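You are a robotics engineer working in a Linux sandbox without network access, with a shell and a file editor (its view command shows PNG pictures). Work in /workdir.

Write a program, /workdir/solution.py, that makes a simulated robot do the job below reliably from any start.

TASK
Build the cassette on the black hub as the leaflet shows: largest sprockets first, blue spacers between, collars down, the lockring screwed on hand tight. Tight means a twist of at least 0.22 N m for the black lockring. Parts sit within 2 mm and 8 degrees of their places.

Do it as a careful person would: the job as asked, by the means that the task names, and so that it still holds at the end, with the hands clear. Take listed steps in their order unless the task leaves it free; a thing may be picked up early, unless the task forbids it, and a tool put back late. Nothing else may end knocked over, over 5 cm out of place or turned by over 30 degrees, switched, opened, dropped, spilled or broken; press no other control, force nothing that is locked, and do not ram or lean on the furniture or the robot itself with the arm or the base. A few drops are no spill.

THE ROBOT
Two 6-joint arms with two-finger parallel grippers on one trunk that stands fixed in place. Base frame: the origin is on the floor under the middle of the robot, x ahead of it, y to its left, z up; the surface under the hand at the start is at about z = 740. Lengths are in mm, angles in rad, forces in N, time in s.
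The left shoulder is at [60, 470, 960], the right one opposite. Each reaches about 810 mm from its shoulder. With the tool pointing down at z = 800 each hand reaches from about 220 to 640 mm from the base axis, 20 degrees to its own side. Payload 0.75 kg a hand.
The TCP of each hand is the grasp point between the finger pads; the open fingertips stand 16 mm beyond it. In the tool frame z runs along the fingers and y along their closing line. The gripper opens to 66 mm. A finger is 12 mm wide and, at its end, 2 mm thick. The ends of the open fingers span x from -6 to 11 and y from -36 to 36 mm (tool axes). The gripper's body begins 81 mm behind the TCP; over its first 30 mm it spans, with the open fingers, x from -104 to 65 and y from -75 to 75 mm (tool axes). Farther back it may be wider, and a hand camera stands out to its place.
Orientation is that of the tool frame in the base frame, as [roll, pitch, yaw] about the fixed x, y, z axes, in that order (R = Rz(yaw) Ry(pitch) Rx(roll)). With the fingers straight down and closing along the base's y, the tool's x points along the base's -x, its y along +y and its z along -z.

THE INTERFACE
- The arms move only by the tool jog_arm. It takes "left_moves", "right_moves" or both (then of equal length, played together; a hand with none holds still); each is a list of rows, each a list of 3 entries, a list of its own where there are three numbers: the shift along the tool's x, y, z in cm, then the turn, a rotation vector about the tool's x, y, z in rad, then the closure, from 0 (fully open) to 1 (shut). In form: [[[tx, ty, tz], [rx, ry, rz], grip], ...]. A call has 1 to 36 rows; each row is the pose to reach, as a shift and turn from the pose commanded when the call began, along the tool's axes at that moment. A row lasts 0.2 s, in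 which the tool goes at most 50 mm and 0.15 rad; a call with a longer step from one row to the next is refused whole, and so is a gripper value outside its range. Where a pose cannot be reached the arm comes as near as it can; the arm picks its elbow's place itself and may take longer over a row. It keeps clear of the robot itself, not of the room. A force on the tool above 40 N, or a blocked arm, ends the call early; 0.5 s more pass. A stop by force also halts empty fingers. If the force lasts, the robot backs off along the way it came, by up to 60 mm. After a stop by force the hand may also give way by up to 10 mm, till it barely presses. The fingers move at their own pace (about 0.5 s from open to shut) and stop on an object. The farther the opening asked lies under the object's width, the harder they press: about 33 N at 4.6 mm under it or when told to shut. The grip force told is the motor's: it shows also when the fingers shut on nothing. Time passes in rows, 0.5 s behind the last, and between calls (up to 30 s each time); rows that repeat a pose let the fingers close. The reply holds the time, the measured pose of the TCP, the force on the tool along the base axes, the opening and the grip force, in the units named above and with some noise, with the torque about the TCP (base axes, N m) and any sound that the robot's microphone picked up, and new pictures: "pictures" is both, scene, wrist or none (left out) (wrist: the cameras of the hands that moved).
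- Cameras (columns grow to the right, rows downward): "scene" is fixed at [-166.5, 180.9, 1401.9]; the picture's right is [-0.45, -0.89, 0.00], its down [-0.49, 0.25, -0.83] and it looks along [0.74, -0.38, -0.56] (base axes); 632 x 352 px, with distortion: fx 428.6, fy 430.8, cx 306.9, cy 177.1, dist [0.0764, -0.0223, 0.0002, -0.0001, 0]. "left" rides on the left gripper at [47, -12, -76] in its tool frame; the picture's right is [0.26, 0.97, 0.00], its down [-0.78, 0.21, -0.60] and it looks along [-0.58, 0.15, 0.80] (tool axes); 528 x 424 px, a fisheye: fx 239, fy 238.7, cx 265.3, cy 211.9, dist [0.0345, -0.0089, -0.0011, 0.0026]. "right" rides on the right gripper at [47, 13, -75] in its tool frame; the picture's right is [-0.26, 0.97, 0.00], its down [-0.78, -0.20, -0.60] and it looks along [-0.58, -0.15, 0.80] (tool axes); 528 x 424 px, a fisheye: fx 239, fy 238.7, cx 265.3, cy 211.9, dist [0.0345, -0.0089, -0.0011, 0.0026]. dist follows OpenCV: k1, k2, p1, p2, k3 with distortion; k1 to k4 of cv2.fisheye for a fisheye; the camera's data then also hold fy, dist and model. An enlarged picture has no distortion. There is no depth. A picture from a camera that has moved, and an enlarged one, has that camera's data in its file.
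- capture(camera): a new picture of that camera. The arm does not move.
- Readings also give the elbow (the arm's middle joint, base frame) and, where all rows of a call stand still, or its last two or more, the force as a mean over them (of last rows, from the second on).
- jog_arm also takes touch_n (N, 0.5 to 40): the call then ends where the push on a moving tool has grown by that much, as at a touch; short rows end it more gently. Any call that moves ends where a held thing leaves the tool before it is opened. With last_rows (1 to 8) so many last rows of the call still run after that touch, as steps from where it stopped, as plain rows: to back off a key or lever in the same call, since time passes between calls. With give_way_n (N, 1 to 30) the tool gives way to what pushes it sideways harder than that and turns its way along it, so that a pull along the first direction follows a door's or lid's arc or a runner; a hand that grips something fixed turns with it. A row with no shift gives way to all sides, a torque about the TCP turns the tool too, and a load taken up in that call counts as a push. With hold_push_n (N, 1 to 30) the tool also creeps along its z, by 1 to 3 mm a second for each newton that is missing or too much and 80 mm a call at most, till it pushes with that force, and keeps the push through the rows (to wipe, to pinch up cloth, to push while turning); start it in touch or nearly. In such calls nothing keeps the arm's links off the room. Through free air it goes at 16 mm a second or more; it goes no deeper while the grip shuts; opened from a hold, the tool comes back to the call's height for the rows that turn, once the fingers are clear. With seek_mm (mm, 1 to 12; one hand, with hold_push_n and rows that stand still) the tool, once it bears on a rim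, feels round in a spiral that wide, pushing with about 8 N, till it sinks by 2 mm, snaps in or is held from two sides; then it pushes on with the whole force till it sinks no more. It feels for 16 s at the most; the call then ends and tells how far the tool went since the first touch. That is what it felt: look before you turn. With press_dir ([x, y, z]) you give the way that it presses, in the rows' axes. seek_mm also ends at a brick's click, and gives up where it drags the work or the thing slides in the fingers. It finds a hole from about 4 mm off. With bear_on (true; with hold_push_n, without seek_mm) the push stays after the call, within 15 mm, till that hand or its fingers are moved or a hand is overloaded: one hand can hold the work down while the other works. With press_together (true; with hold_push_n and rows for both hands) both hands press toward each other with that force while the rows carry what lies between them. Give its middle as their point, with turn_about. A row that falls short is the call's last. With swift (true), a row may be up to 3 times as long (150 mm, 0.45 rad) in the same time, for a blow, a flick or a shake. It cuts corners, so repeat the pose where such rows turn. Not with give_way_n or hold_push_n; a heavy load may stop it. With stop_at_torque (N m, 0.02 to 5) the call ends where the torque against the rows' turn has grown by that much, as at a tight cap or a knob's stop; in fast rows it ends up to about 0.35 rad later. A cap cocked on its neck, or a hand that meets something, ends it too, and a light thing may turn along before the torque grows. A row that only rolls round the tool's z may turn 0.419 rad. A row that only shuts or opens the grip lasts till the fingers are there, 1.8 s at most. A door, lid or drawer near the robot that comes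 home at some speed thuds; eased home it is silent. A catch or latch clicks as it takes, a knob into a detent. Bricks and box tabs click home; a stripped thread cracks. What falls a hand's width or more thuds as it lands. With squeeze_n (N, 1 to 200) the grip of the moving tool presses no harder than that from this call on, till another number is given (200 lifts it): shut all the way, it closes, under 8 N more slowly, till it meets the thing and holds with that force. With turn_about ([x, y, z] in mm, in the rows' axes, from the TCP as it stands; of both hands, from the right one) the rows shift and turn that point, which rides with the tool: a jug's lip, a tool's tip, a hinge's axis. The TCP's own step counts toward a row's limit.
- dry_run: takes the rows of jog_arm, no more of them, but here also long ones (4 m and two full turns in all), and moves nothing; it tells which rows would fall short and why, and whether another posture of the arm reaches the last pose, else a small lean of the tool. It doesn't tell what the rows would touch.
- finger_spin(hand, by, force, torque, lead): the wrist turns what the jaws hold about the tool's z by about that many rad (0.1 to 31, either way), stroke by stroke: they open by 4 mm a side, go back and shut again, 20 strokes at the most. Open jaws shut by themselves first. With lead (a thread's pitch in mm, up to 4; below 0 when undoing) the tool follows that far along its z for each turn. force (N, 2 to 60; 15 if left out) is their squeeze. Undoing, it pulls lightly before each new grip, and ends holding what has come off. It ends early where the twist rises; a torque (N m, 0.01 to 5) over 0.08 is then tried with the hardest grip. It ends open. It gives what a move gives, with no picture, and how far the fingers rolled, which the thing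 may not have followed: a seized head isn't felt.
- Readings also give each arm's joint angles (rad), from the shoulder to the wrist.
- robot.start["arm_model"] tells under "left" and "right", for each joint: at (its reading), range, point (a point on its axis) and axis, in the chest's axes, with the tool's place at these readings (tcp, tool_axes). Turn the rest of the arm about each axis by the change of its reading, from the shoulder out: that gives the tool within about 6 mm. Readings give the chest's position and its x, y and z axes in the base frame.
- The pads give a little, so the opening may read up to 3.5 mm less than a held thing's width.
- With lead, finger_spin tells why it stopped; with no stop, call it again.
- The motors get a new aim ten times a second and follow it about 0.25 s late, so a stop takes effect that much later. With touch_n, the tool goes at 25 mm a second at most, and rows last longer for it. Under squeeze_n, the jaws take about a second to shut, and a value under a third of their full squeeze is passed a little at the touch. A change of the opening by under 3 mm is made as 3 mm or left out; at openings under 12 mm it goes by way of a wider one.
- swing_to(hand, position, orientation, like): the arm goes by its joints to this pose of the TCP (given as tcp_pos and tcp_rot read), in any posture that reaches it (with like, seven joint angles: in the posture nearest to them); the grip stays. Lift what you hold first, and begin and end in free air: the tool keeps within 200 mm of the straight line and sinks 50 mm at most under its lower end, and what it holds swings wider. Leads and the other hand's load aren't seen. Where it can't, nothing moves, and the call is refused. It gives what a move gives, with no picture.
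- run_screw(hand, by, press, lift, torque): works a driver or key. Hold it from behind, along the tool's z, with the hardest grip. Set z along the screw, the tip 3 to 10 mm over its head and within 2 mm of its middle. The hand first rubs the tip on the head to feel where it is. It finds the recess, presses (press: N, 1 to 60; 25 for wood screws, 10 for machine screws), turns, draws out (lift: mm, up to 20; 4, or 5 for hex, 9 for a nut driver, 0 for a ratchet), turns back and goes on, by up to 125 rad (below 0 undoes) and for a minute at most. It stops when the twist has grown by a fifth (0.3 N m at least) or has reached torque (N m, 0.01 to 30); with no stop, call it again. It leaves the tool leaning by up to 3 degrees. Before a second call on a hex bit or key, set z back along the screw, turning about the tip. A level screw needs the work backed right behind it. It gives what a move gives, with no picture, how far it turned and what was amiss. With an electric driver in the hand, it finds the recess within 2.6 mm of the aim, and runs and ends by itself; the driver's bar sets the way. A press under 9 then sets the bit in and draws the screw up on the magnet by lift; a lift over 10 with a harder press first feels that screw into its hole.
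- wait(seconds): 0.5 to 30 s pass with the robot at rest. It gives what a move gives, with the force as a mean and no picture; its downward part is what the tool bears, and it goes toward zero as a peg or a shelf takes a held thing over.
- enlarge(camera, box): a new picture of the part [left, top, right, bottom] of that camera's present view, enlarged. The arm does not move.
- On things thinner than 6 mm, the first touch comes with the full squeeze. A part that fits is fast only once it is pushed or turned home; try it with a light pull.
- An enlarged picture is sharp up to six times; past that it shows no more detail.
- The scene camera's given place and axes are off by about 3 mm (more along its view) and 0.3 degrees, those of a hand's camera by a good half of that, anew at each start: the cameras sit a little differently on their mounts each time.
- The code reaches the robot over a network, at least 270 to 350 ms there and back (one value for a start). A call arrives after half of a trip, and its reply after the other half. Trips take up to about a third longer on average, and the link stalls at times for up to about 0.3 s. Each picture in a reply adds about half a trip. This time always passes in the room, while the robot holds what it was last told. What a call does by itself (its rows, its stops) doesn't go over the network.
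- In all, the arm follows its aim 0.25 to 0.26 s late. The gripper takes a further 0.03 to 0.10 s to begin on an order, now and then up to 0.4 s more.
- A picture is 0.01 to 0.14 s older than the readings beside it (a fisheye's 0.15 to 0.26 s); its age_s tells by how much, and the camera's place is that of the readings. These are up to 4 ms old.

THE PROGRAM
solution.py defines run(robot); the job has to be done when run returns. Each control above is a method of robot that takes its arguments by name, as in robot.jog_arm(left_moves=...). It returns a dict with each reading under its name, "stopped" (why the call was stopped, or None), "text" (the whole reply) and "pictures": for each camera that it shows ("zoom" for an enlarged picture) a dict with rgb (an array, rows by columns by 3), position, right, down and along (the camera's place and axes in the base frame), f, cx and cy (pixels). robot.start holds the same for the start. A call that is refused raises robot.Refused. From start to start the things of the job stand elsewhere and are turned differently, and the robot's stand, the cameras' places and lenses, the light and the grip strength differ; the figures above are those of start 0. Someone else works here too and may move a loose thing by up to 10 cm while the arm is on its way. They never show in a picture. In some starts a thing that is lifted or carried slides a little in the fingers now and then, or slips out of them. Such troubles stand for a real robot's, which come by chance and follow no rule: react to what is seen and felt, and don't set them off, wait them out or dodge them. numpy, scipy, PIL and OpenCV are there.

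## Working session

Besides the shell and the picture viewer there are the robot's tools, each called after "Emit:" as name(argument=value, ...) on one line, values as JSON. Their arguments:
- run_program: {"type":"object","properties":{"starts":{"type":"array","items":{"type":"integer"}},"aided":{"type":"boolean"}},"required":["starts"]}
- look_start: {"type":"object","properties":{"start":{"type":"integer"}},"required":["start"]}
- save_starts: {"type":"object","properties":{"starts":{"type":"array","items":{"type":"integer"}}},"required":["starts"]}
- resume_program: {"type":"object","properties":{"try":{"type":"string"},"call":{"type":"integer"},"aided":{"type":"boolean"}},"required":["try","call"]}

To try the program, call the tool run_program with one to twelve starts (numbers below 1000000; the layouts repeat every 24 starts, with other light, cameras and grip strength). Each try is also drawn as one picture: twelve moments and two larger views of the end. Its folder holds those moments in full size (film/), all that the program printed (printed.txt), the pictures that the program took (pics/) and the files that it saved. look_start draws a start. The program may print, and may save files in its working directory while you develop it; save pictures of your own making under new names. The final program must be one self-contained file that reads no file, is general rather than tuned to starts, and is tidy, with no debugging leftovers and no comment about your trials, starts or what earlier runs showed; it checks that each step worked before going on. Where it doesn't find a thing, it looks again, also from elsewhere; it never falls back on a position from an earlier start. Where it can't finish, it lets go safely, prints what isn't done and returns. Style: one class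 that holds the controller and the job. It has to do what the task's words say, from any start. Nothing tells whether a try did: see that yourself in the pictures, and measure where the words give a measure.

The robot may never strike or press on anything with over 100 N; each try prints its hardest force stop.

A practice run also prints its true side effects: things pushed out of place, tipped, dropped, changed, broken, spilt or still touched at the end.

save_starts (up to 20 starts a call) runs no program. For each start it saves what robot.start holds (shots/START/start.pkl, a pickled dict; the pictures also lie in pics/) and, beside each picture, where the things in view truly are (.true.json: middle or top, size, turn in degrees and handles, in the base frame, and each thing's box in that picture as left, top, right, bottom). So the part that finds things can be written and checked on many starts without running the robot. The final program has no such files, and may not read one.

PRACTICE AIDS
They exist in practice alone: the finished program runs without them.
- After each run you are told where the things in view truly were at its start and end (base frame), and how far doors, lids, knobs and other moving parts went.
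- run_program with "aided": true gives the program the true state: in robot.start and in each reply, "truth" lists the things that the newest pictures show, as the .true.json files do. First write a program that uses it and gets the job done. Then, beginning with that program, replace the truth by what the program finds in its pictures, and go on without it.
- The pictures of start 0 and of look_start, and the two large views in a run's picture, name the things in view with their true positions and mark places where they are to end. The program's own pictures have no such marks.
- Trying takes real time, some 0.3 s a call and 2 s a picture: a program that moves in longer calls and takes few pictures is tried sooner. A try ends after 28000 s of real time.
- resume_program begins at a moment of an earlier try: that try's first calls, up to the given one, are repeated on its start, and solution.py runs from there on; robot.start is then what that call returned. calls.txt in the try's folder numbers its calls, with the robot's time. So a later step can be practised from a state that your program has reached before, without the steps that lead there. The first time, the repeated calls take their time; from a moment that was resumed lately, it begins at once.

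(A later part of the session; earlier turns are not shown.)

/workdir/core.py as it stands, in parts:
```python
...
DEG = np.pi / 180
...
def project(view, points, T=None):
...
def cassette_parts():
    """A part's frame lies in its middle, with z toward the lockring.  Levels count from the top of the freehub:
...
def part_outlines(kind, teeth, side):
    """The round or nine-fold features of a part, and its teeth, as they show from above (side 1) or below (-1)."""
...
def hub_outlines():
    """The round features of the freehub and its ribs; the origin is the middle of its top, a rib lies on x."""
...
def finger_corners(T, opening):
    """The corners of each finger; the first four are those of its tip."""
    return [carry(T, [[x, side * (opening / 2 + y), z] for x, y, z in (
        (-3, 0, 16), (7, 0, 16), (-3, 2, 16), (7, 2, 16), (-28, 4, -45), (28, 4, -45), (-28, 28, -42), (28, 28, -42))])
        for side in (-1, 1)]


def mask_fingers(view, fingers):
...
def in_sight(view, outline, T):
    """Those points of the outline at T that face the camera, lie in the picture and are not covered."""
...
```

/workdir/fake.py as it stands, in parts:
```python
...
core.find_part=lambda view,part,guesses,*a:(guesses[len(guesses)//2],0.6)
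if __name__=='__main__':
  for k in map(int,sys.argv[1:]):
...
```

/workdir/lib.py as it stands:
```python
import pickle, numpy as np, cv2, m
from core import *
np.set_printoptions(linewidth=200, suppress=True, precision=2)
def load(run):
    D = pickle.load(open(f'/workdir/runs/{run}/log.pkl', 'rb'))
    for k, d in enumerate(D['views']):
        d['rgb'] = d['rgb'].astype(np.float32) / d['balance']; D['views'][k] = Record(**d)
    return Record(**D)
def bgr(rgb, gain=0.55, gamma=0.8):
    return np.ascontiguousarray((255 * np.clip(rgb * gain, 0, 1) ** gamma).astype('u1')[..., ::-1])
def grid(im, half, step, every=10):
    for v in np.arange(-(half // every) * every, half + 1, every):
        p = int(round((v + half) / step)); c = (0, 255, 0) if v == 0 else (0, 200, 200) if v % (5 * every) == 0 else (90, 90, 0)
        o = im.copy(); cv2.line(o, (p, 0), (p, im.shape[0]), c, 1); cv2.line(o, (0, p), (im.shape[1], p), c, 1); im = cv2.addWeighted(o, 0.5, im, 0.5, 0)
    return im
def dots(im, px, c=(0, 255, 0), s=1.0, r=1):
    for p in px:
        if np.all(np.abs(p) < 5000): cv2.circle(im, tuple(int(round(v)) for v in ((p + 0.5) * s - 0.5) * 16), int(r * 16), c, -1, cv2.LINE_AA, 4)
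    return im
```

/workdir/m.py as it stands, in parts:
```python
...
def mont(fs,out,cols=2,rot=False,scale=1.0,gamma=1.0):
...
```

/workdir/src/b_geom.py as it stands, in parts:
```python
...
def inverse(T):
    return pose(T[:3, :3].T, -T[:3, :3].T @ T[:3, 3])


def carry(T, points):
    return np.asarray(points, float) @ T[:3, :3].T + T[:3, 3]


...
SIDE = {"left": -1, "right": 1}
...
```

```bash
cd /workdir && cat runs/027_start1/dev.txt | cut -c1-200 | head -230
```

```text
survey right [(53, 42, 36), (68, 25, 26), (40, 38, 45), (65, 6, 31), (53, 23, 45), (59, 30, 35)]
survey left [(53, 42, 36), (68, 25, 26), (40, 38, 45), (65, 6, 31), (53, 23, 45), (59, 30, 35), (49, 43, 37), (35, 49, 31), (39, 64, 16), (36, 47, 44), (63, 52, 42)]
hub [512.71 -99.83 897.48] [-0.54  0.52  0.48] [0.   0.   0.09] 0.76
## surveyed call 36 t 101.1 real 71
  grasp [0.78 0.35]
  close [ 0.29 -0.5  -1.32] [  -1.18    0.8  -119.98] 0.49
  grasp [0.77 0.35]
    settled 1 0.37 0.31
  gripped 10.1 26.7 [ 0.43 -0.8   0.01]
  heading 0.35
  held [-0.48  2.43 -0.66] [-0.48 -0.49 -2.87] 0.5 hub [-0.26 -0.81  0.74] 0.68
       off [-0.39  1.48 10.54] [-0.77 -1.01 -2.81]
## brought sprocket cluster call 52 t 145.2 real 110
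    settled 0 0.22 4.53
  held [ 0.1  -0.03  0.23] [ 0.02 -0.03 -0.01] 0.54 hub [-0.26 -0.85  0.53] 0.82
       off [-0.1  -0.21  5.05] [-0.23 -0.5   0.01]
    settled 6 0.27 0.63
  pressed [ 0.41 -0.54 -8.64] [-1.9, 1.3, 2.4] 10.1
  held [-0.03  0.21 -0.42] [ 0.02 -0.03 -0.02] 0.53 hub [-0.24 -0.83  0.26] 0.8
       off [ 0.39 -0.3  -8.79] [-0.38 -0.63 -0.1 ]
  lowered -33.5 [  0.28   0.05 -35.72] [-7.4, 8.6, 4.2]
  seat [-0.1  -0.52  0.11] [ 0.08  0.13 -0.46] 0.55 hub [-0.11 -0.58 -0.2 ] 0.69
## done sprocket cluster call 70 t 182.8 real 145
  grasp [0.86 0.72]
  close [-0.55 -0.62 -0.15] [ 0.03 -0.02  0.  ] 0.67
  grasp [0.85 0.72]
    settled 9 0.41 0.43
  gripped 40.3 26.5 [ 0.58  0.14 -0.32]
  heading 0.72
  held [ 0.48 -0.18 -0.25] [-0.19 -0.35  0.  ] 0.54 hub [-0.63  0.7  -0.27] 0.75
       off [ 0.7  -0.73 13.19] [-0.34 -0.67  0.27]
## brought first spacer call 90 t 220.2 real 181
    settled 0 0.43 8.2
  held [ 0.25 -0.41 -0.12] [-0.03 -0.03 -0.  ] 0.56 hub [-0.59  0.69 -0.44] 0.74
       off [-1.03 -0.64  8.21] [0.1  0.16 0.06]
    settled 3 0.24 1.7
  pressed [ 0.62  0.19 -7.2 ] [-2.8, -2.5, 3.5] 40.3
  held [-0.26 -0.07  0.39] [0.07 0.21 0.  ] 0.53 hub [-0.42  0.55 -0.25] 0.71
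       off [ 0.42 -0.09 -7.  ] [ 0.2  -0.43 -0.08]
  lowered -20.56 [ -0.66  -0.04 -20.27] [6.5, 6.6, 12.5]
  seat [ 0.69 -0.02  2.35] [ 0.03 -1.88 -0.  ] 0.38 hub [-0.61  0.66 -0.28] 0.76
## done first spacer call 102 t 238.8 real 205
  grasp [0.66 0.35]
  close [ 0.23 -4.75 -5.36] [  0.47  -0.86 122.77] 0.57
  grasp [0.52 0.35]
    settled 1 0.26 0.28
  gripped 0.7 26.6 [-0.46 -0.2  -0.47]
  heading 0.35
  held [ 0.82 -0.17 -0.38] [-0.11  0.2  -0.05] 0.66 hub [-0.18 -0.79  0.1 ] 0.77
       off [ 1.88  0.47 12.18] [0.1  0.1  0.05]
## brought 21-tooth sprocket call 117 t 282.2 real 246
    settled 1 0.52 3.32
  held [-0.19  0.22 -0.32] [ 0.13  0.02 -0.02] 0.62 hub [-0.23 -0.77 -0.28] 0.82
       off [ 0.94 -0.01  2.78] [ 0.3  -0.15  0.2 ]
    settled 17 0.69 3.22
  pressed [-0.55  0.59 -7.24] [-1.0, 1.1, 3.6] 0.7
  held [ 0.39 -0.43  0.13] [-0.61 -0.13  0.06] 0.5 hub [-0.13 -0.98 -0.73] 0.77
       off [-0.14  0.39 -6.67] [-0.13  0.01  0.11]
  lowered -9.5 [  0.14   0.25 -10.84] [-8.2, 8.1, 5.6]
  seat [0.21 0.24 0.08] [-0.13 -0.12 -0.39] 0.44 hub [ 0.25 -0.81 -0.35] 0.72
## done 21-tooth sprocket call 147 t 327.8 real 298
  grasp [0.82 0.72]
  close [-0.79 -0.5   0.28] [ 0.08 -0.07  0.  ] 0.65
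  grasp [0.81 0.72]
    settled 3 0.69 -0.29
  gripped 40.3 26.9 [-0.46  0.24  0.36]
  heading 0.72
  held [-0.14 -0.45 -0.01] [-0.11 -0.04  0.  ] 0.53 hub [-0.51  0.73 -0.26] 0.72
       off [-0.11 -0.44 13.47] [-0.39 -0.14 -0.04]
## brought second spacer call 160 t 355.5 real 326
    settled 3 0.47 3.15
  held [ 0.01 -0.45 -0.23] [ 0.04 -0.07  0.  ] 0.59 hub [-0.47  0.63 -0.31] 0.7
       off [0.18 0.25 3.46] [ 0.35  0.17 -0.16]
    settled 1 0.27 4.2
  pressed [ 0.72 -0.38 -7.65] [-7.8, -7.8, -0.4] 40.3
  held [-0.35  0.3  -0.12] [-0.04  0.03 -0.  ] 0.49 hub [-0.38  0.69 -0.41] 0.73
       off [ 0.46 -0.15 -7.67] [-0.18 -0.65 -0.14]
  lowered -16.24 [ -0.27   0.23 -15.59] [11.4, 11.8, 0.5]
  seat [ 0.57 -0.29  2.06] [-1.5  -0.85  0.  ] 0.35 hub [-0.54  0.59 -0.2 ] 0.73
## done second spacer call 173 t 374.7 real 351
  grasp [0.64 0.35]
  close [-0.07 -6.13 -5.48] [  0.55   0.36 -35.19] 0.42
  grasp [0.68 0.35]
    settled 1 0.4 -0.15
  gripped 0.7 27.1 [ 0.49 -0.28 -0.07]
  heading 0.34
  held [-0.03  0.83 -0.75] [-0.38  0.06 -0.11] 0.41 hub [-0.07 -1.09 -0.16] 0.79
       off [-0.83  0.62 14.26] [-0.49 -0.02 -0.27]
## brought 19-tooth sprocket call 188 t 417.7 real 387
    settled 0 0.62 6.51
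  held [-0.61  0.23  0.24] [ 0.3   0.07 -1.98] 0.4 hub [ 0.02 -1.13 -0.32] 0.81
       off [-0.73  0.32  5.93] [-0.15  0.4  -1.96]
    settled 7 0.41 2.92
  pressed [-0.57 -0.4  -7.88] [-0.1, -1.0, 3.4] 0.7
    poor 0.24
  held [ 0.4  -0.33  0.2 ] [ 0.48 -0.37 39.93] 0.45 hub [-0.17 -0.89 -0.45] 0.78
       off [-0.11 -0.42 -7.55] [ 0.09  0.   40.01]
  seat [-0.24 -0.33  0.83] [-0.99  0.08  1.85] 0.23 hub [ 0.15 -0.47 -0.2 ] 0.74
## done 19-tooth sprocket call 206 t 451.6 real 429
  grasp [0.89 0.72]
  close [-0.34 -1.17  0.54] [ 0.   -0.02 -0.  ] 0.68
  grasp [0.89 0.72]
    settled 3 0.71 0.12
  gripped 40.7 27.3 [-0.66  0.29  0.06]
  heading 0.72
  held [-0.45 -0.21 -0.03] [-0.2  -0.48  0.  ] 0.52 hub [-0.44  0.38 -0.61] 0.74
       off [-0.7 -0.1 13.4] [-0.31 -0.73 -0.07]
## brought third spacer call 220 t 481.9 real 459
    settled 1 0.16 3.58
  held [ 0.32 -1.1  -0.04] [-0.27 -0.19  0.  ] 0.57 hub [-0.77  0.77 -0.45] 0.71
       off [-0.07  0.26  2.26] [ 0.1   0.13 -0.02]
    settled 1 0.08 3.11
  pressed [-0.12  0.21 -6.18] [2.3, 2.0, 5.0] 40.7
  held [0.11 0.02 0.05] [ 0.08 -0.02 -0.  ] 0.54 hub [-0.79  0.49 -0.25] 0.72
       off [-0.17 -0.01 -6.31] [ 0.06 -0.39 -0.12]
  lowered -11.92 [ -0.1   -0.47 -11.82] [10.7, 9.3, -0.9]
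  seat [0.58 0.03 1.42] [-0.01 -0.53  0.  ] 0.35 hub [-0.54  0.74 -0.25] 0.72
## done third spacer call 231 t 498.1 real 485
  grasp [0.58 0.34]
  close [ 0.11 -4.03 -5.26] [ 0.73 -0.06  2.49] 0.56
  grasp [0.76 0.33]
    settled 1 0.72 1.78
  gripped 1.1 26.5 [-0.48 -0.8  -1.69]
  heading 0.33
  held [0.27 0.25 0.1 ] [-0.13 -0.44 -0.09] 0.55 hub [-0.06 -0.91 -0.2 ] 0.8
       off [-0.97  2.34 13.56] [-0.53 -0.26  0.03]
## brought 17-tooth sprocket call 247 t 543.7 real 526
    settled 2 0.54 4.38
  held [-0.06 -0.11  0.11] [ 0.24 -0.08 -0.04] 0.58 hub [-0.08 -0.75 -0.35] 0.84
       off [ 0.32 -0.01  4.85] [-0.16 -0.36  0.  ]
    settled 0 0.14 5.35
  pressed [-0.46 -0.01 -5.63] [0.1, 0.4, 4.8] 1.1
  held [-0.01 -0.    0.26] [ 0.06 -0.13 -0.01] 0.48 hub [-0.1  -0.72 -0.41] 0.8
       off [-0.43 -0.02 -5.3 ] [-0.1   0.31 -0.05]
  seat [-0.23  0.18 -0.09] [-0.01 -0.08  0.08] 0.47 hub [-0.19 -0.15  0.25] 0.71
## done 17-tooth sprocket call 261 t 575.9 real 575
  grasp [0.68 0.34]
  close [-0.34 -3.92 -5.54] [ 0.61 -1.83  2.49] 0.48
  grasp [0.53 0.34]
    settled 1 0.7 0.2
  gripped 0.7 26.5 [ 0.3  -0.35 -0.43]
  heading 0.35
  held [ 0.72  0.36 -0.49] [ 0.57 -0.52  0.03] 0.57 hub [-0.35 -1.19 -0.53] 0.81
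       off [-1.08  0.78 14.88] [ 0.58 -0.35  0.06]
## brought 15-tooth sprocket call 276 t 617.8 real 614
    settled 3 0.7 3.82
  held [ 0.13 -0.1   0.01] [ 0.15  0.02 -0.06] 0.53 hub [-0.33 -1.17 -0.46] 0.85
       off [ 0.07 -0.14  3.32] [ 0.27  0.08 -0.01]
    settled 7 0.27 3.14
  pressed [-0.2  -0.84 -6.32] [-0.6, 0.0, 3.7] 0.7
  held [-0.27  0.71 -0.02] [-0.33  0.15  0.04] 0.45 hub [-0.2  -0.94 -0.43] 0.78
       off [-0.25 -0.28 -6.37] [-0.6   0.69  0.08]
  seat [-0.36 -0.09 -0.17] [ 0.04  0.04 -0.29] 0.42 hub [-0.   -0.15 -0.05] 0.72
## done 15-tooth sprocket call 297 t 655.0 real 674
  grasp [0.77 0.73]
  close [-0.84 -0.08 -0.2 ] [ 0.03 -0.05  0.05] 0.72
  grasp [0.77 0.73]
    settled 5 0.41 0.04
  gripped 54.0 27.3 [ 0.51  0.53 -0.12]
  heading 0.73
  held [-0.91 -1.02 -0.15] [-0.15 -0.07  0.02] 0.74 hub [-0.75  0.67 -0.53] 0.65
       off [-0.05 -0.95 11.8 ] [-0.22 -0.29  0.25]
## brought 13-tooth sprocket call 313 t 685.7 real 699
    settled 2 0.82 3.39
  held [-0.08 -0.22  0.52] [-0.03  0.04 -0.07] 0.75 hub [-0.82  0.58 -0.24] 0.69
       off [ 0.09 -0.17  3.64] [ 0.46  0.14 -0.09]
    settled 4 0.31 3.84
  pressed [ 0.36 -0.21 -5.61] [-6.0, -6.1, 1.2] 54.0
  held [ 0.12  0.46 -0.04] [0.28 0.15 0.08] 0.58 hub [-0.45  0.35 -0.2 ] 0.74
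       off [ 0.24 -0.11 -5.69] [-0.05 -0.18 -0.06]
  lowered -7.3 [ 0.12 -0.36 -5.76] [9.7, 8.1, 0.7]
  seat [-0.04 -0.16  0.  ] [0.21 0.24 0.21] 0.51 hub [-0.47  0.55 -0.1 ] 0.71
## done 13-tooth sprocket call 328 t 705.0 real 769
  grasp [0.88 0.73]
  close [-0.61 -1.16 -0.19] [ 0.06 -0.04  0.08] 0.71
  grasp [0.89 0.73]
    settled 1 0.45 -0.11
  gripped 46.1 26.8 [0.56 0.07 0.47]
  heading 0.72
  held [ 1.26 -0.3   0.05] [ 0.05 -0.22  0.03] 0.69 hub [-0.75  0.91 -0.39] 0.66
       off [ 1.4   0.02 12.91] [ 0.12 -0.37  0.09]
## brought 11-tooth sprocket call 340 t 733.4 real 791
    settled 1 0.14 4.78
  held [-0.46  0.1   0.19] [ 0.    0.09 -0.05] 0.72 hub [-0.65  0.73 -0.29] 0.71
       off [ 0.48 -0.19  3.61] [-0.09  0.3  -0.18]
    settled 7 0.17 3.21
  pressed [-0.29  0.37 -0.88] [-1.2, -3.0, 8.6] 46.1
  pressed [-0.79 -0.05 -0.95] [1.7, 0.8, 9.7] 46.1
  pressed [-0.16  0.01 -0.92] [-5.1, -4.6, 5.6] 46.1
  pressed [-0.72 -0.11 -0.9 ] [-5.5, -4.8, 4.4] 46.1
  held [ 0.26 -0.17 -0.05] [0.01 0.01 0.01] 0.67 hub [-0.55  0.38 -0.19] 0.71
       off [-0.43 -0.64 -1.05] [-0.05  0.28 -0.48]
    settled 4 0.24 4.72
  held [-0.08  0.36  0.07] [ 0.03 -0.09  0.05] 0.7 hub [-0.53  0.51 -0.32] 0.71
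       off [ 0.02 -0.28  4.69] [-0.54  0.08 -0.21]
    settled 3 0.25 4.75
  pressed [-0.66 -0.13 -0.77] [-12.1, -11.3, 2.8] 46.1
  pressed [-0.68 -0.   -1.05] [2.6, 2.3, 11.8] 46.1
  pressed [-0.38 -0.28 -0.91] [7.8, 6.2, 12.1] 46.1
  pressed [-0.6  -0.18 -0.77] [-4.9, -4.5, 5.0] 46.1
  held [ 0.01 -0.1   0.07] [ 0.04 -0.03 -0.02] 0.68 hub [-0.34  0.26  0.02] 0.71
       off [-0.45 -0.56 -1.05] [-0.19  0.41 -0.22]
    settled 3 0.74 5.27
  held [-0.14 -0.19  0.06] [-0.01 -0.05 -0.02] 0.68 hub [-0.65  0.69 -0.25] 0.71
       off [ 0.16 -0.43  5.72] [-0.57  0.15 -0.06]
    settled 6 0.37 3.3
  pressed [-0.84 -0.3  -0.65] [-12.1, -11.0, 3.7] 46.1
  pressed [-0.63 -0.14 -0.93] [9.2, 7.6, 12.9] 46.1
  pressed [-0.16  0.12 -1.08] [6.3, 4.6, 10.3] 46.1
  pressed [ 0.08 -0.05 -0.82] [-7.3, -5.3, 3.7] 46.1
  held [-0.05 -0.14 -0.08] [ 0.05 -0.01  0.02] 0.65 hub [-0.4   0.58 -0.18] 0.7
       off [ 0.26 -0.35 -0.96] [-0.08  0.32 -0.25]
TROUBLE the 11-tooth sprocket does not go onto the hub
  heading 0.72
  held [ 0.1   0.12 -0.06] [ 0.   -0.05 -0.04] 0.7 hub [-0.53  0.68 -0.32] 0.65
       off [-0.39  1.73 13.21] [ 0.15  0.17 -0.24]
## brought 11-tooth sprocket call 392 t 818.9 real 1633
    settled 1 0.76 5.05
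  held [ 0.21 -0.09 -0.04] [-0.   -0.07  0.04] 0.69 hub [-0.64  0.57 -0.22] 0.71
       off [-0.73 -0.41  4.9 ] [-0.27  0.45 -0.15]
    settled 0 0.27 5.4
  pressed [ 0.03  0.09 -0.94] [-2.0, -1.9, 7.0] 46.1
  pressed [-0.7  -0.67 -0.99] [4.3, 2.1, 10.3] 46.1
  pressed [-0.4  -0.66 -0.95] [0.8, 1.1, 7.7] 46.1
  pressed [ 0.14 -0.34 -1.03] [-4.0, -3.8, 6.1] 46.1
  held [-0.46  0.35 -0.12] [-0.02  0.02 -0.03] 0.66 hub [-0.25  0.33 -0.28] 0.73
       off [ 0.03 -0.3  -1.08] [-0.23  0.41  0.12]
    settled 3 0.78 5.0
  held [ 0.33 -0.03 -0.02] [ 0.02 -0.07 -0.05] 0.7 hub [-0.65  0.55 -0.45] 0.71
       off [ 0.81 -0.07  4.98] [0.09 0.36 0.09]
```

```bash
cd /workdir && cat > calls.py <<'E'
from lib import *
import sys
D=load(sys.argv[1]); a,b=map(int,sys.argv[2:4])
for n,(name,k,r) in enumerate(D.log,1):
    if a<=n<=b:
        h=k.get('hand') or k.get('camera') or ('left' if 'left_moves' in k else 'right')
        rows=k.get(h+'_moves')
        s=f'{n} {name} {h} rows={len(rows) if rows else 0}'
        if h+'_tcp_pos' in r: s+=f" t={r['t']} pos={r[h+'_tcp_pos']} open={r[h+'_opening']} F={r[h+'_ft_force']} q={np.round(np.delete(r[h+'_joint angles'],2)/DEG,1)} {r.get('stopped') or ''} {r.get('heard') or ''}"
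        print(s)
E
python3 calls.py 027_start0 38 52; echo; python3 calls.py 027_start0 148 162; ls runs/027_start0 runs/027_start0/film
```

```text
38 jog_arm left rows=3 t=107.3 pos=[300.3, 418.8, 1079.4] open=28.1 F=[0.6, 0.0, 0.3] q=[ 11.8 -21.2 107.8   0.2  93.6  11.7]  
39 jog_arm left rows=20 t=112.2 pos=[376.6, 126.7, 901.3] open=28.1 F=[-1.8, 3.1, -1.4] q=[ 55.2  23.8  89.8 -20.7  64.2  81.7]  
40 enlarge left rows=0
41 jog_arm left rows=13 t=116.3 pos=[401.4, 16.7, 898.3] open=28.1 F=[-1.5, 2.9, -1.8] q=[ 59.6  48.4  46.9 -19.   84.7  78.7]  
42 jog_arm left rows=15 t=120.1 pos=[417.5, 21.1, 856.3] open=28.1 F=[5.1, -9.0, 0.2] q=[ 58.   51.4  49.2 -19.4  78.9  79.3]  
43 jog_arm left rows=1 t=121.2 pos=[417.7, 22.0, 853.3] open=28.1 F=[1.3, -4.4, 3.2] q=[ 58.   51.4  49.8 -19.6  78.3  79.3]  
44 jog_arm left rows=1 t=122.2 pos=[418.2, 22.3, 853.6] open=28.1 F=[-9.9, 14.1, -1.8] q=[ 57.9  51.5  49.7 -19.7  78.4  79.4]  
45 jog_arm left rows=3 t=123.6 pos=[419.1, 21.9, 855.3] open=10.2 F=[2.2, -3.2, 0.5] q=[ 57.9  51.5  49.4 -19.6  78.6  79.4]  
46 jog_arm left rows=13 t=127.1 pos=[418.2, 20.6, 912.1] open=10.2 F=[-5.7, 9.2, -4.5] q=[ 57.9  49.4  42.3 -18.8  87.   76.4]  
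47 jog_arm left rows=10 t=130.5 pos=[416.6, 19.3, 1006.2] open=10.2 F=[5.4, -9.0, 0.7] q=[ 58.   40.1  42.  -18.5  87.3  76.6]  
48 jog_arm left rows=24 t=136.1 pos=[402.8, -105.1, 967.4] open=10.2 F=[1.2, -1.1, 0.8] q=[ 45.3  48.4  67.8 103.4  56.2 -25.8]  
49 jog_arm left rows=10 t=139.0 pos=[503.1, -61.0, 937.0] open=10.2 F=[-1.4, 1.0, -5.4] q=[ 41.9  50.4  75.7 137.4  47.5 -54. ]  
50 jog_arm left rows=6 t=141.0 pos=[503.7, -60.8, 927.8] open=10.2 F=[1.6, -1.1, -5.2] q=[ 41.8  51.8  75.2 138.1  48.7 -54.8]  
51 jog_arm right rows=21 t=146.2 pos=[506.0, -139.1, 966.2] open=66.0 F=[6.5, 3.5, 1.9] q=[ 33.1  37.7  52.3   9.9  83.2 118.6]  
52 enlarge right rows=0

148 jog_arm right rows=20 t=356.6 pos=[301.4, -420.4, 1079.6] open=52.4 F=[2.1, 0.5, -0.4] q=[ 11.7 -21.  107.6   0.   93.7  11.8]  
149 jog_arm left rows=3 t=358.0 pos=[298.7, 419.0, 1080.2] open=19.9 F=[2.4, -1.5, 1.6] q=[ 12.  -21.5 107.9   0.   93.9  12. ]  
150 jog_arm left rows=22 t=363.3 pos=[385.5, 89.5, 853.2] open=19.9 F=[0.2, -1.0, 1.0] q=[ 60.8  34.1  85.6 -34.2  60.8  96.1]  
151 enlarge left rows=0
152 jog_arm left rows=12 t=367.1 pos=[404.5, -12.2, 850.9] open=19.9 F=[3.5, -9.6, -1.1] q=[ 64.1  57.2  41.9 -30.   81.   88.3]  
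153 jog_arm left rows=10 t=370.0 pos=[417.6, -6.4, 826.1] open=19.9 F=[7.4, -13.8, -1.2] q=[ 62.7  59.7  42.  -30.3  78.6  88.5]  
154 jog_arm left rows=1 t=371.2 pos=[419.4, -7.8, 826.8] open=19.9 F=[-6.7, 11.6, 1.0] q=[ 62.6  59.7  41.8 -30.5  78.1  88.2]  
155 jog_arm left rows=1 t=372.4 pos=[419.1, -7.0, 824.9] open=19.9 F=[-1.0, 4.3, 0.9] q=[ 62.6  59.7  42.3 -30.5  77.9  88.4]  
156 jog_arm left rows=1 t=373.4 pos=[419.7, -7.7, 827.6] open=19.9 F=[-8.4, 16.1, 0.7] q=[ 62.6  59.8  41.6 -30.5  78.4  88.1]  
157 jog_arm left rows=1 t=374.5 pos=[420.1, -7.5, 827.8] open=19.9 F=[2.7, -5.0, 0.9] q=[ 62.6  59.7  41.6 -30.7  78.3  88.2]  
158 jog_arm left rows=3 t=375.9 pos=[420.0, -7.6, 826.5] open=0.6 F=[-0.8, 2.4, 0.0] q=[ 62.6  59.7  41.8 -30.6  78.1  88.4]  
159 jog_arm left rows=13 t=379.3 pos=[419.3, -7.3, 877.9] open=0.0 F=[5.6, -11.3, 0.9] q=[ 62.6  56.8  37.6 -29.8  84.4  84.9] stopped in row 11 (left hand): the held thing left the tool; the commanded pose is now the measured one 
160 swing_to left rows=0 t=380.4 pos=[419.1, -7.0, 878.1] open=0.0 F=[-4.5, 10.6, -2.6] q=[ 62.6  56.9  37.4 -29.8  84.6  84.8]  
161 jog_arm left rows=24 t=386.0 pos=[300.9, 418.5, 1078.3] open=0.0 F=[7.2, -2.2, 2.5] q=[ 12.  -20.9 107.8   0.   93.6  11.9]  
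162 jog_arm left rows=1 t=387.1 pos=[300.8, 419.7, 1078.3] open=0.0 F=[2.1, -0.8, -1.9] q=[ 11.8 -21.  107.8   0.   93.7  11.6]  
runs/027_start0:
calls.txt
dev.txt
film
film.png
log.pkl
pics
printed.txt
solution.py
state_109.pkl
state_121.pkl
state_135.pkl
state_147.pkl
state_36.pkl
state_52.pkl
state_68.pkl
state_85.pkl
state_95.pkl

runs/027_start0/film:
00_0s.png
01_20s.png
02_51s.png
03_72s.png
04_93s.png
05_124s.png
06_146s.png
07_187s.png
08_223s.png
09_266s.png
10_333s.png
11_387s.png
```

View /workdir/runs/027_start0/film.png

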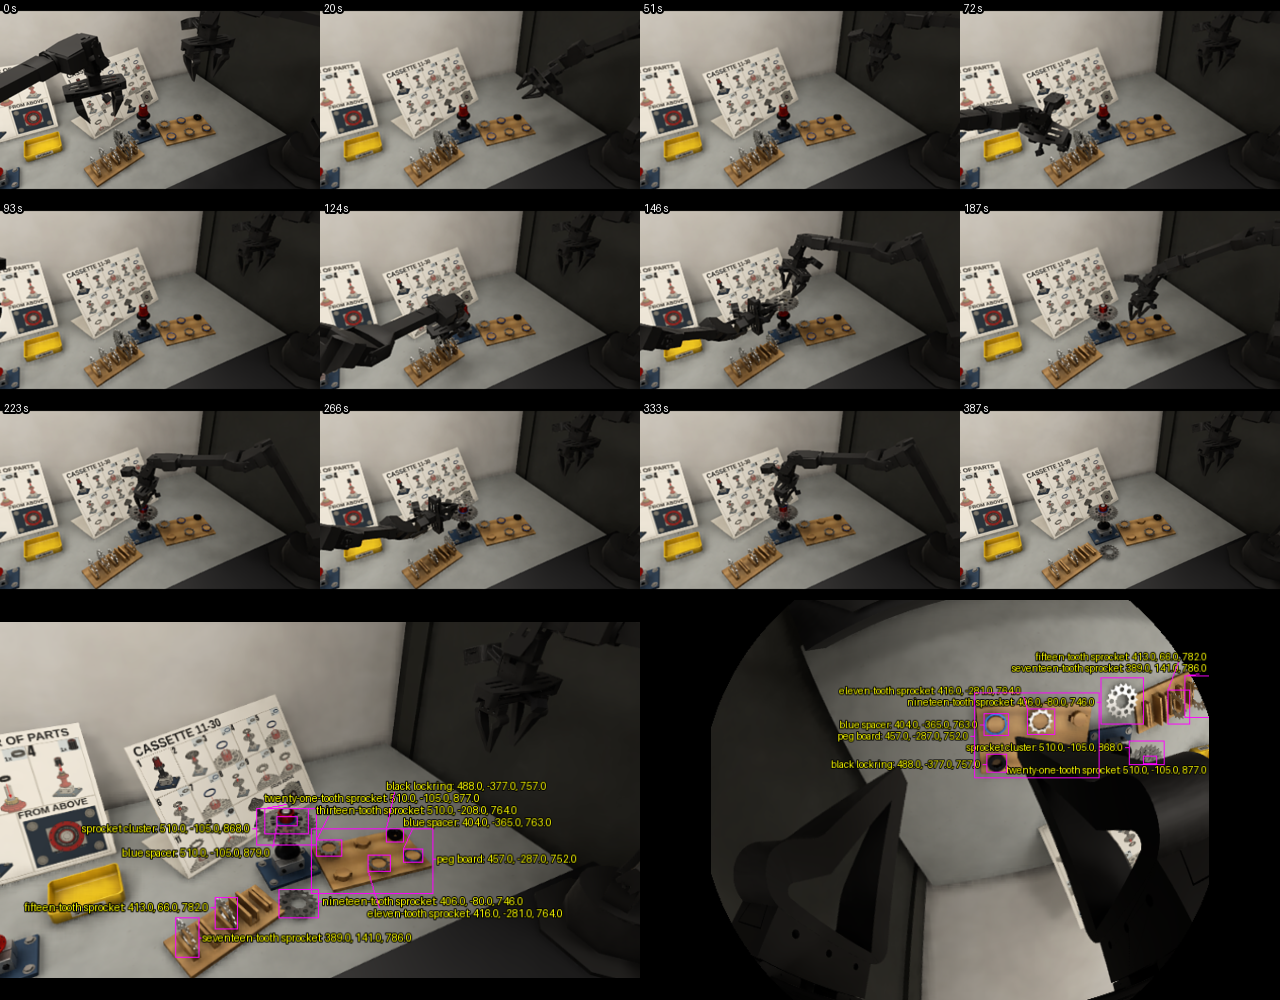

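```bash
cd /workdir && cat > show.py <<'E'
from lib import *
import sys
P={p.name:p for p in cassette_parts()}
def prep(v):
    c=getattr(v,'covers',[]); mask_fingers(v,[c for h in SIDE for c in finger_corners(v.tools[h],v.open[h])]); v.covers=c or []; return v
def outline_of(v,part,T):
    side=1 if (v.T[:3,3]-T[:3,3])@T[:3,2]>0 else -1
    return np.vstack(part_outlines(part.kind,part.teeth,side))
def picture(v,size=440,label='',marks=True):
    im=bgr(v.rgb,0.6,0.65); s=size/max(im.shape); im=cv2.resize(im,None,fx=s,fy=s,interpolation=cv2.INTER_AREA if s<1 else cv2.INTER_CUBIC)
    if v.hand in SIDE: prep(v)
    if marks and getattr(v,'fit',None) is not None and v.part:
        v.covers=[]
        dots(im,project(v,carry(v.fit,in_sight(v,outline_of(v,P[v.part],v.fit),v.fit)[:,0])),(0,255,0),s,0.7)
    if marks and getattr(v,'hub',None) is not None:
        dots(im,project(v,carry(v.hub,in_sight(v,np.vstack(hub_outlines()),v.hub)[:,0])),(255,255,0),s,0.5)
    cv2.putText(im,f'{label} {v.call} {v.hand} {getattr(v,"tag","")}',(4,14),0,0.5,(0,255,255)); return im
if __name__=='__main__':
    ims=[]; size=440; marks=True
    for a in sys.argv[1:]:
        if a.isdigit(): size=int(a); continue
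        if a=='plain': marks=False; continue
        r,_,sel=a.partition(':'); D=load(r)
        V=[v for v in D.views if not sel or any(int(x.split('-')[0])<=v.call<=int(x.split('-')[-1]) if x[0].isdigit() else getattr(v,'tag','')==x for x in sel.split(','))]
        ims+=[picture(v,size,r[:3],marks) for v in V]
    print(len(ims)); m.mont(ims[-16:],'v/m.png',min(1800//size,len(ims)))
E
cat > x3.py <<'E'
from lib import *
D=load('027_start1')
for v in D.views:
    if getattr(v,'tag','')=='held' and v.part in('13-tooth sprocket','11-tooth sprocket') and v.call<400:
        T=inverse(v.fit)@v.tools['right']; H=inverse(v.hub)@v.fit
        print(v.call,v.part,'tip z in part',carry(T,[(-3,0,16),(7,0,16),(-6,0,16),(11,0,16)])[:,2],'underside over hub',round(H[2,3]-2.15,2), 'tips over hub',carry(H@T,[(-3,0,16),(7,0,16)])[:,2])
E
python3 x3.py; python3 show.py 580 027_start1:320-360
```

```text
313 13-tooth sprocket tip z in part [ 0.2  -2.23  0.92 -3.2 ] underside over hub 11.8 tips over hub [14.12 11.75]
318 13-tooth sprocket tip z in part [-0.33 -2.75  0.4  -3.72] underside over hub 3.64 tips over hub [5.5 3. ]
324 13-tooth sprocket tip z in part [-0.32 -2.69  0.4  -3.64] underside over hub -5.69 tips over hub [-3.86 -6.21]
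340 11-tooth sprocket tip z in part [-0.61 -3.    0.11 -3.96] underside over hub 12.91 tips over hub [14.41 12.08]
344 11-tooth sprocket tip z in part [-0.81 -3.19 -0.09 -4.15] underside over hub 3.61 tips over hub [4.98 2.54]
356 11-tooth sprocket tip z in part [-0.76 -3.15 -0.05 -4.1 ] underside over hub -1.05 tips over hub [ 0.36 -2.07]
363 11-tooth sprocket tip z in part [-0.83 -3.23 -0.11 -4.19] underside over hub 4.69 tips over hub [6.04 3.58]
371 11-tooth sprocket tip z in part [-0.89 -3.3  -0.17 -4.26] underside over hub -1.05 tips over hub [ 0.25 -2.23]
377 11-tooth sprocket tip z in part [-0.95 -3.36 -0.22 -4.32] underside over hub 5.72 tips over hub [6.96 4.47]
388 11-tooth sprocket tip z in part [-0.87 -3.29 -0.14 -4.25] underside over hub -0.96 tips over hub [ 0.35 -2.12]
392 11-tooth sprocket tip z in part [-0.8  -3.23 -0.07 -4.2 ] underside over hub 13.21 tips over hub [14.56 12.12]
396 11-tooth sprocket tip z in part [-0.76 -3.2  -0.03 -4.17] underside over hub 4.9 tips over hub [6.34 3.81]
6
```

View /workdir/v/m.png

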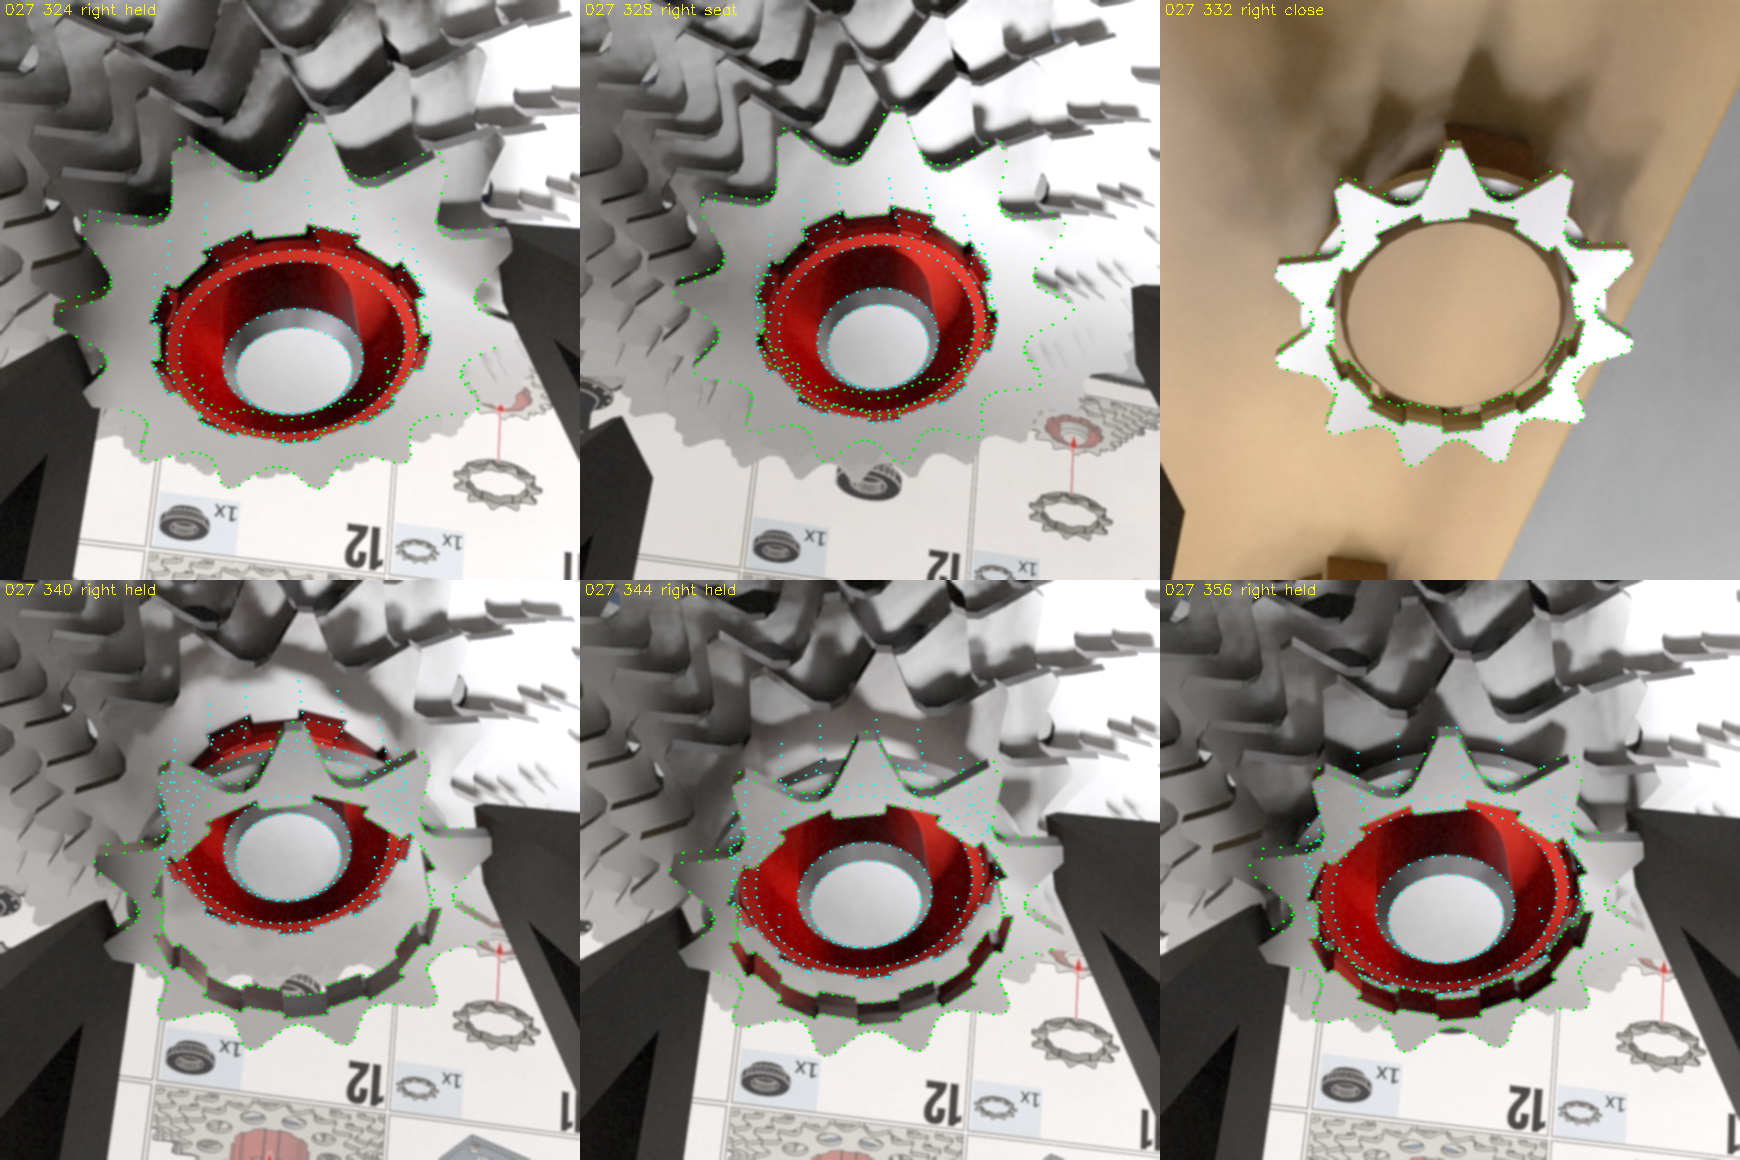

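```bash
cd /workdir && python3 show.py 440 027_start1:seat 027_start0:seat
```

```text
13
```

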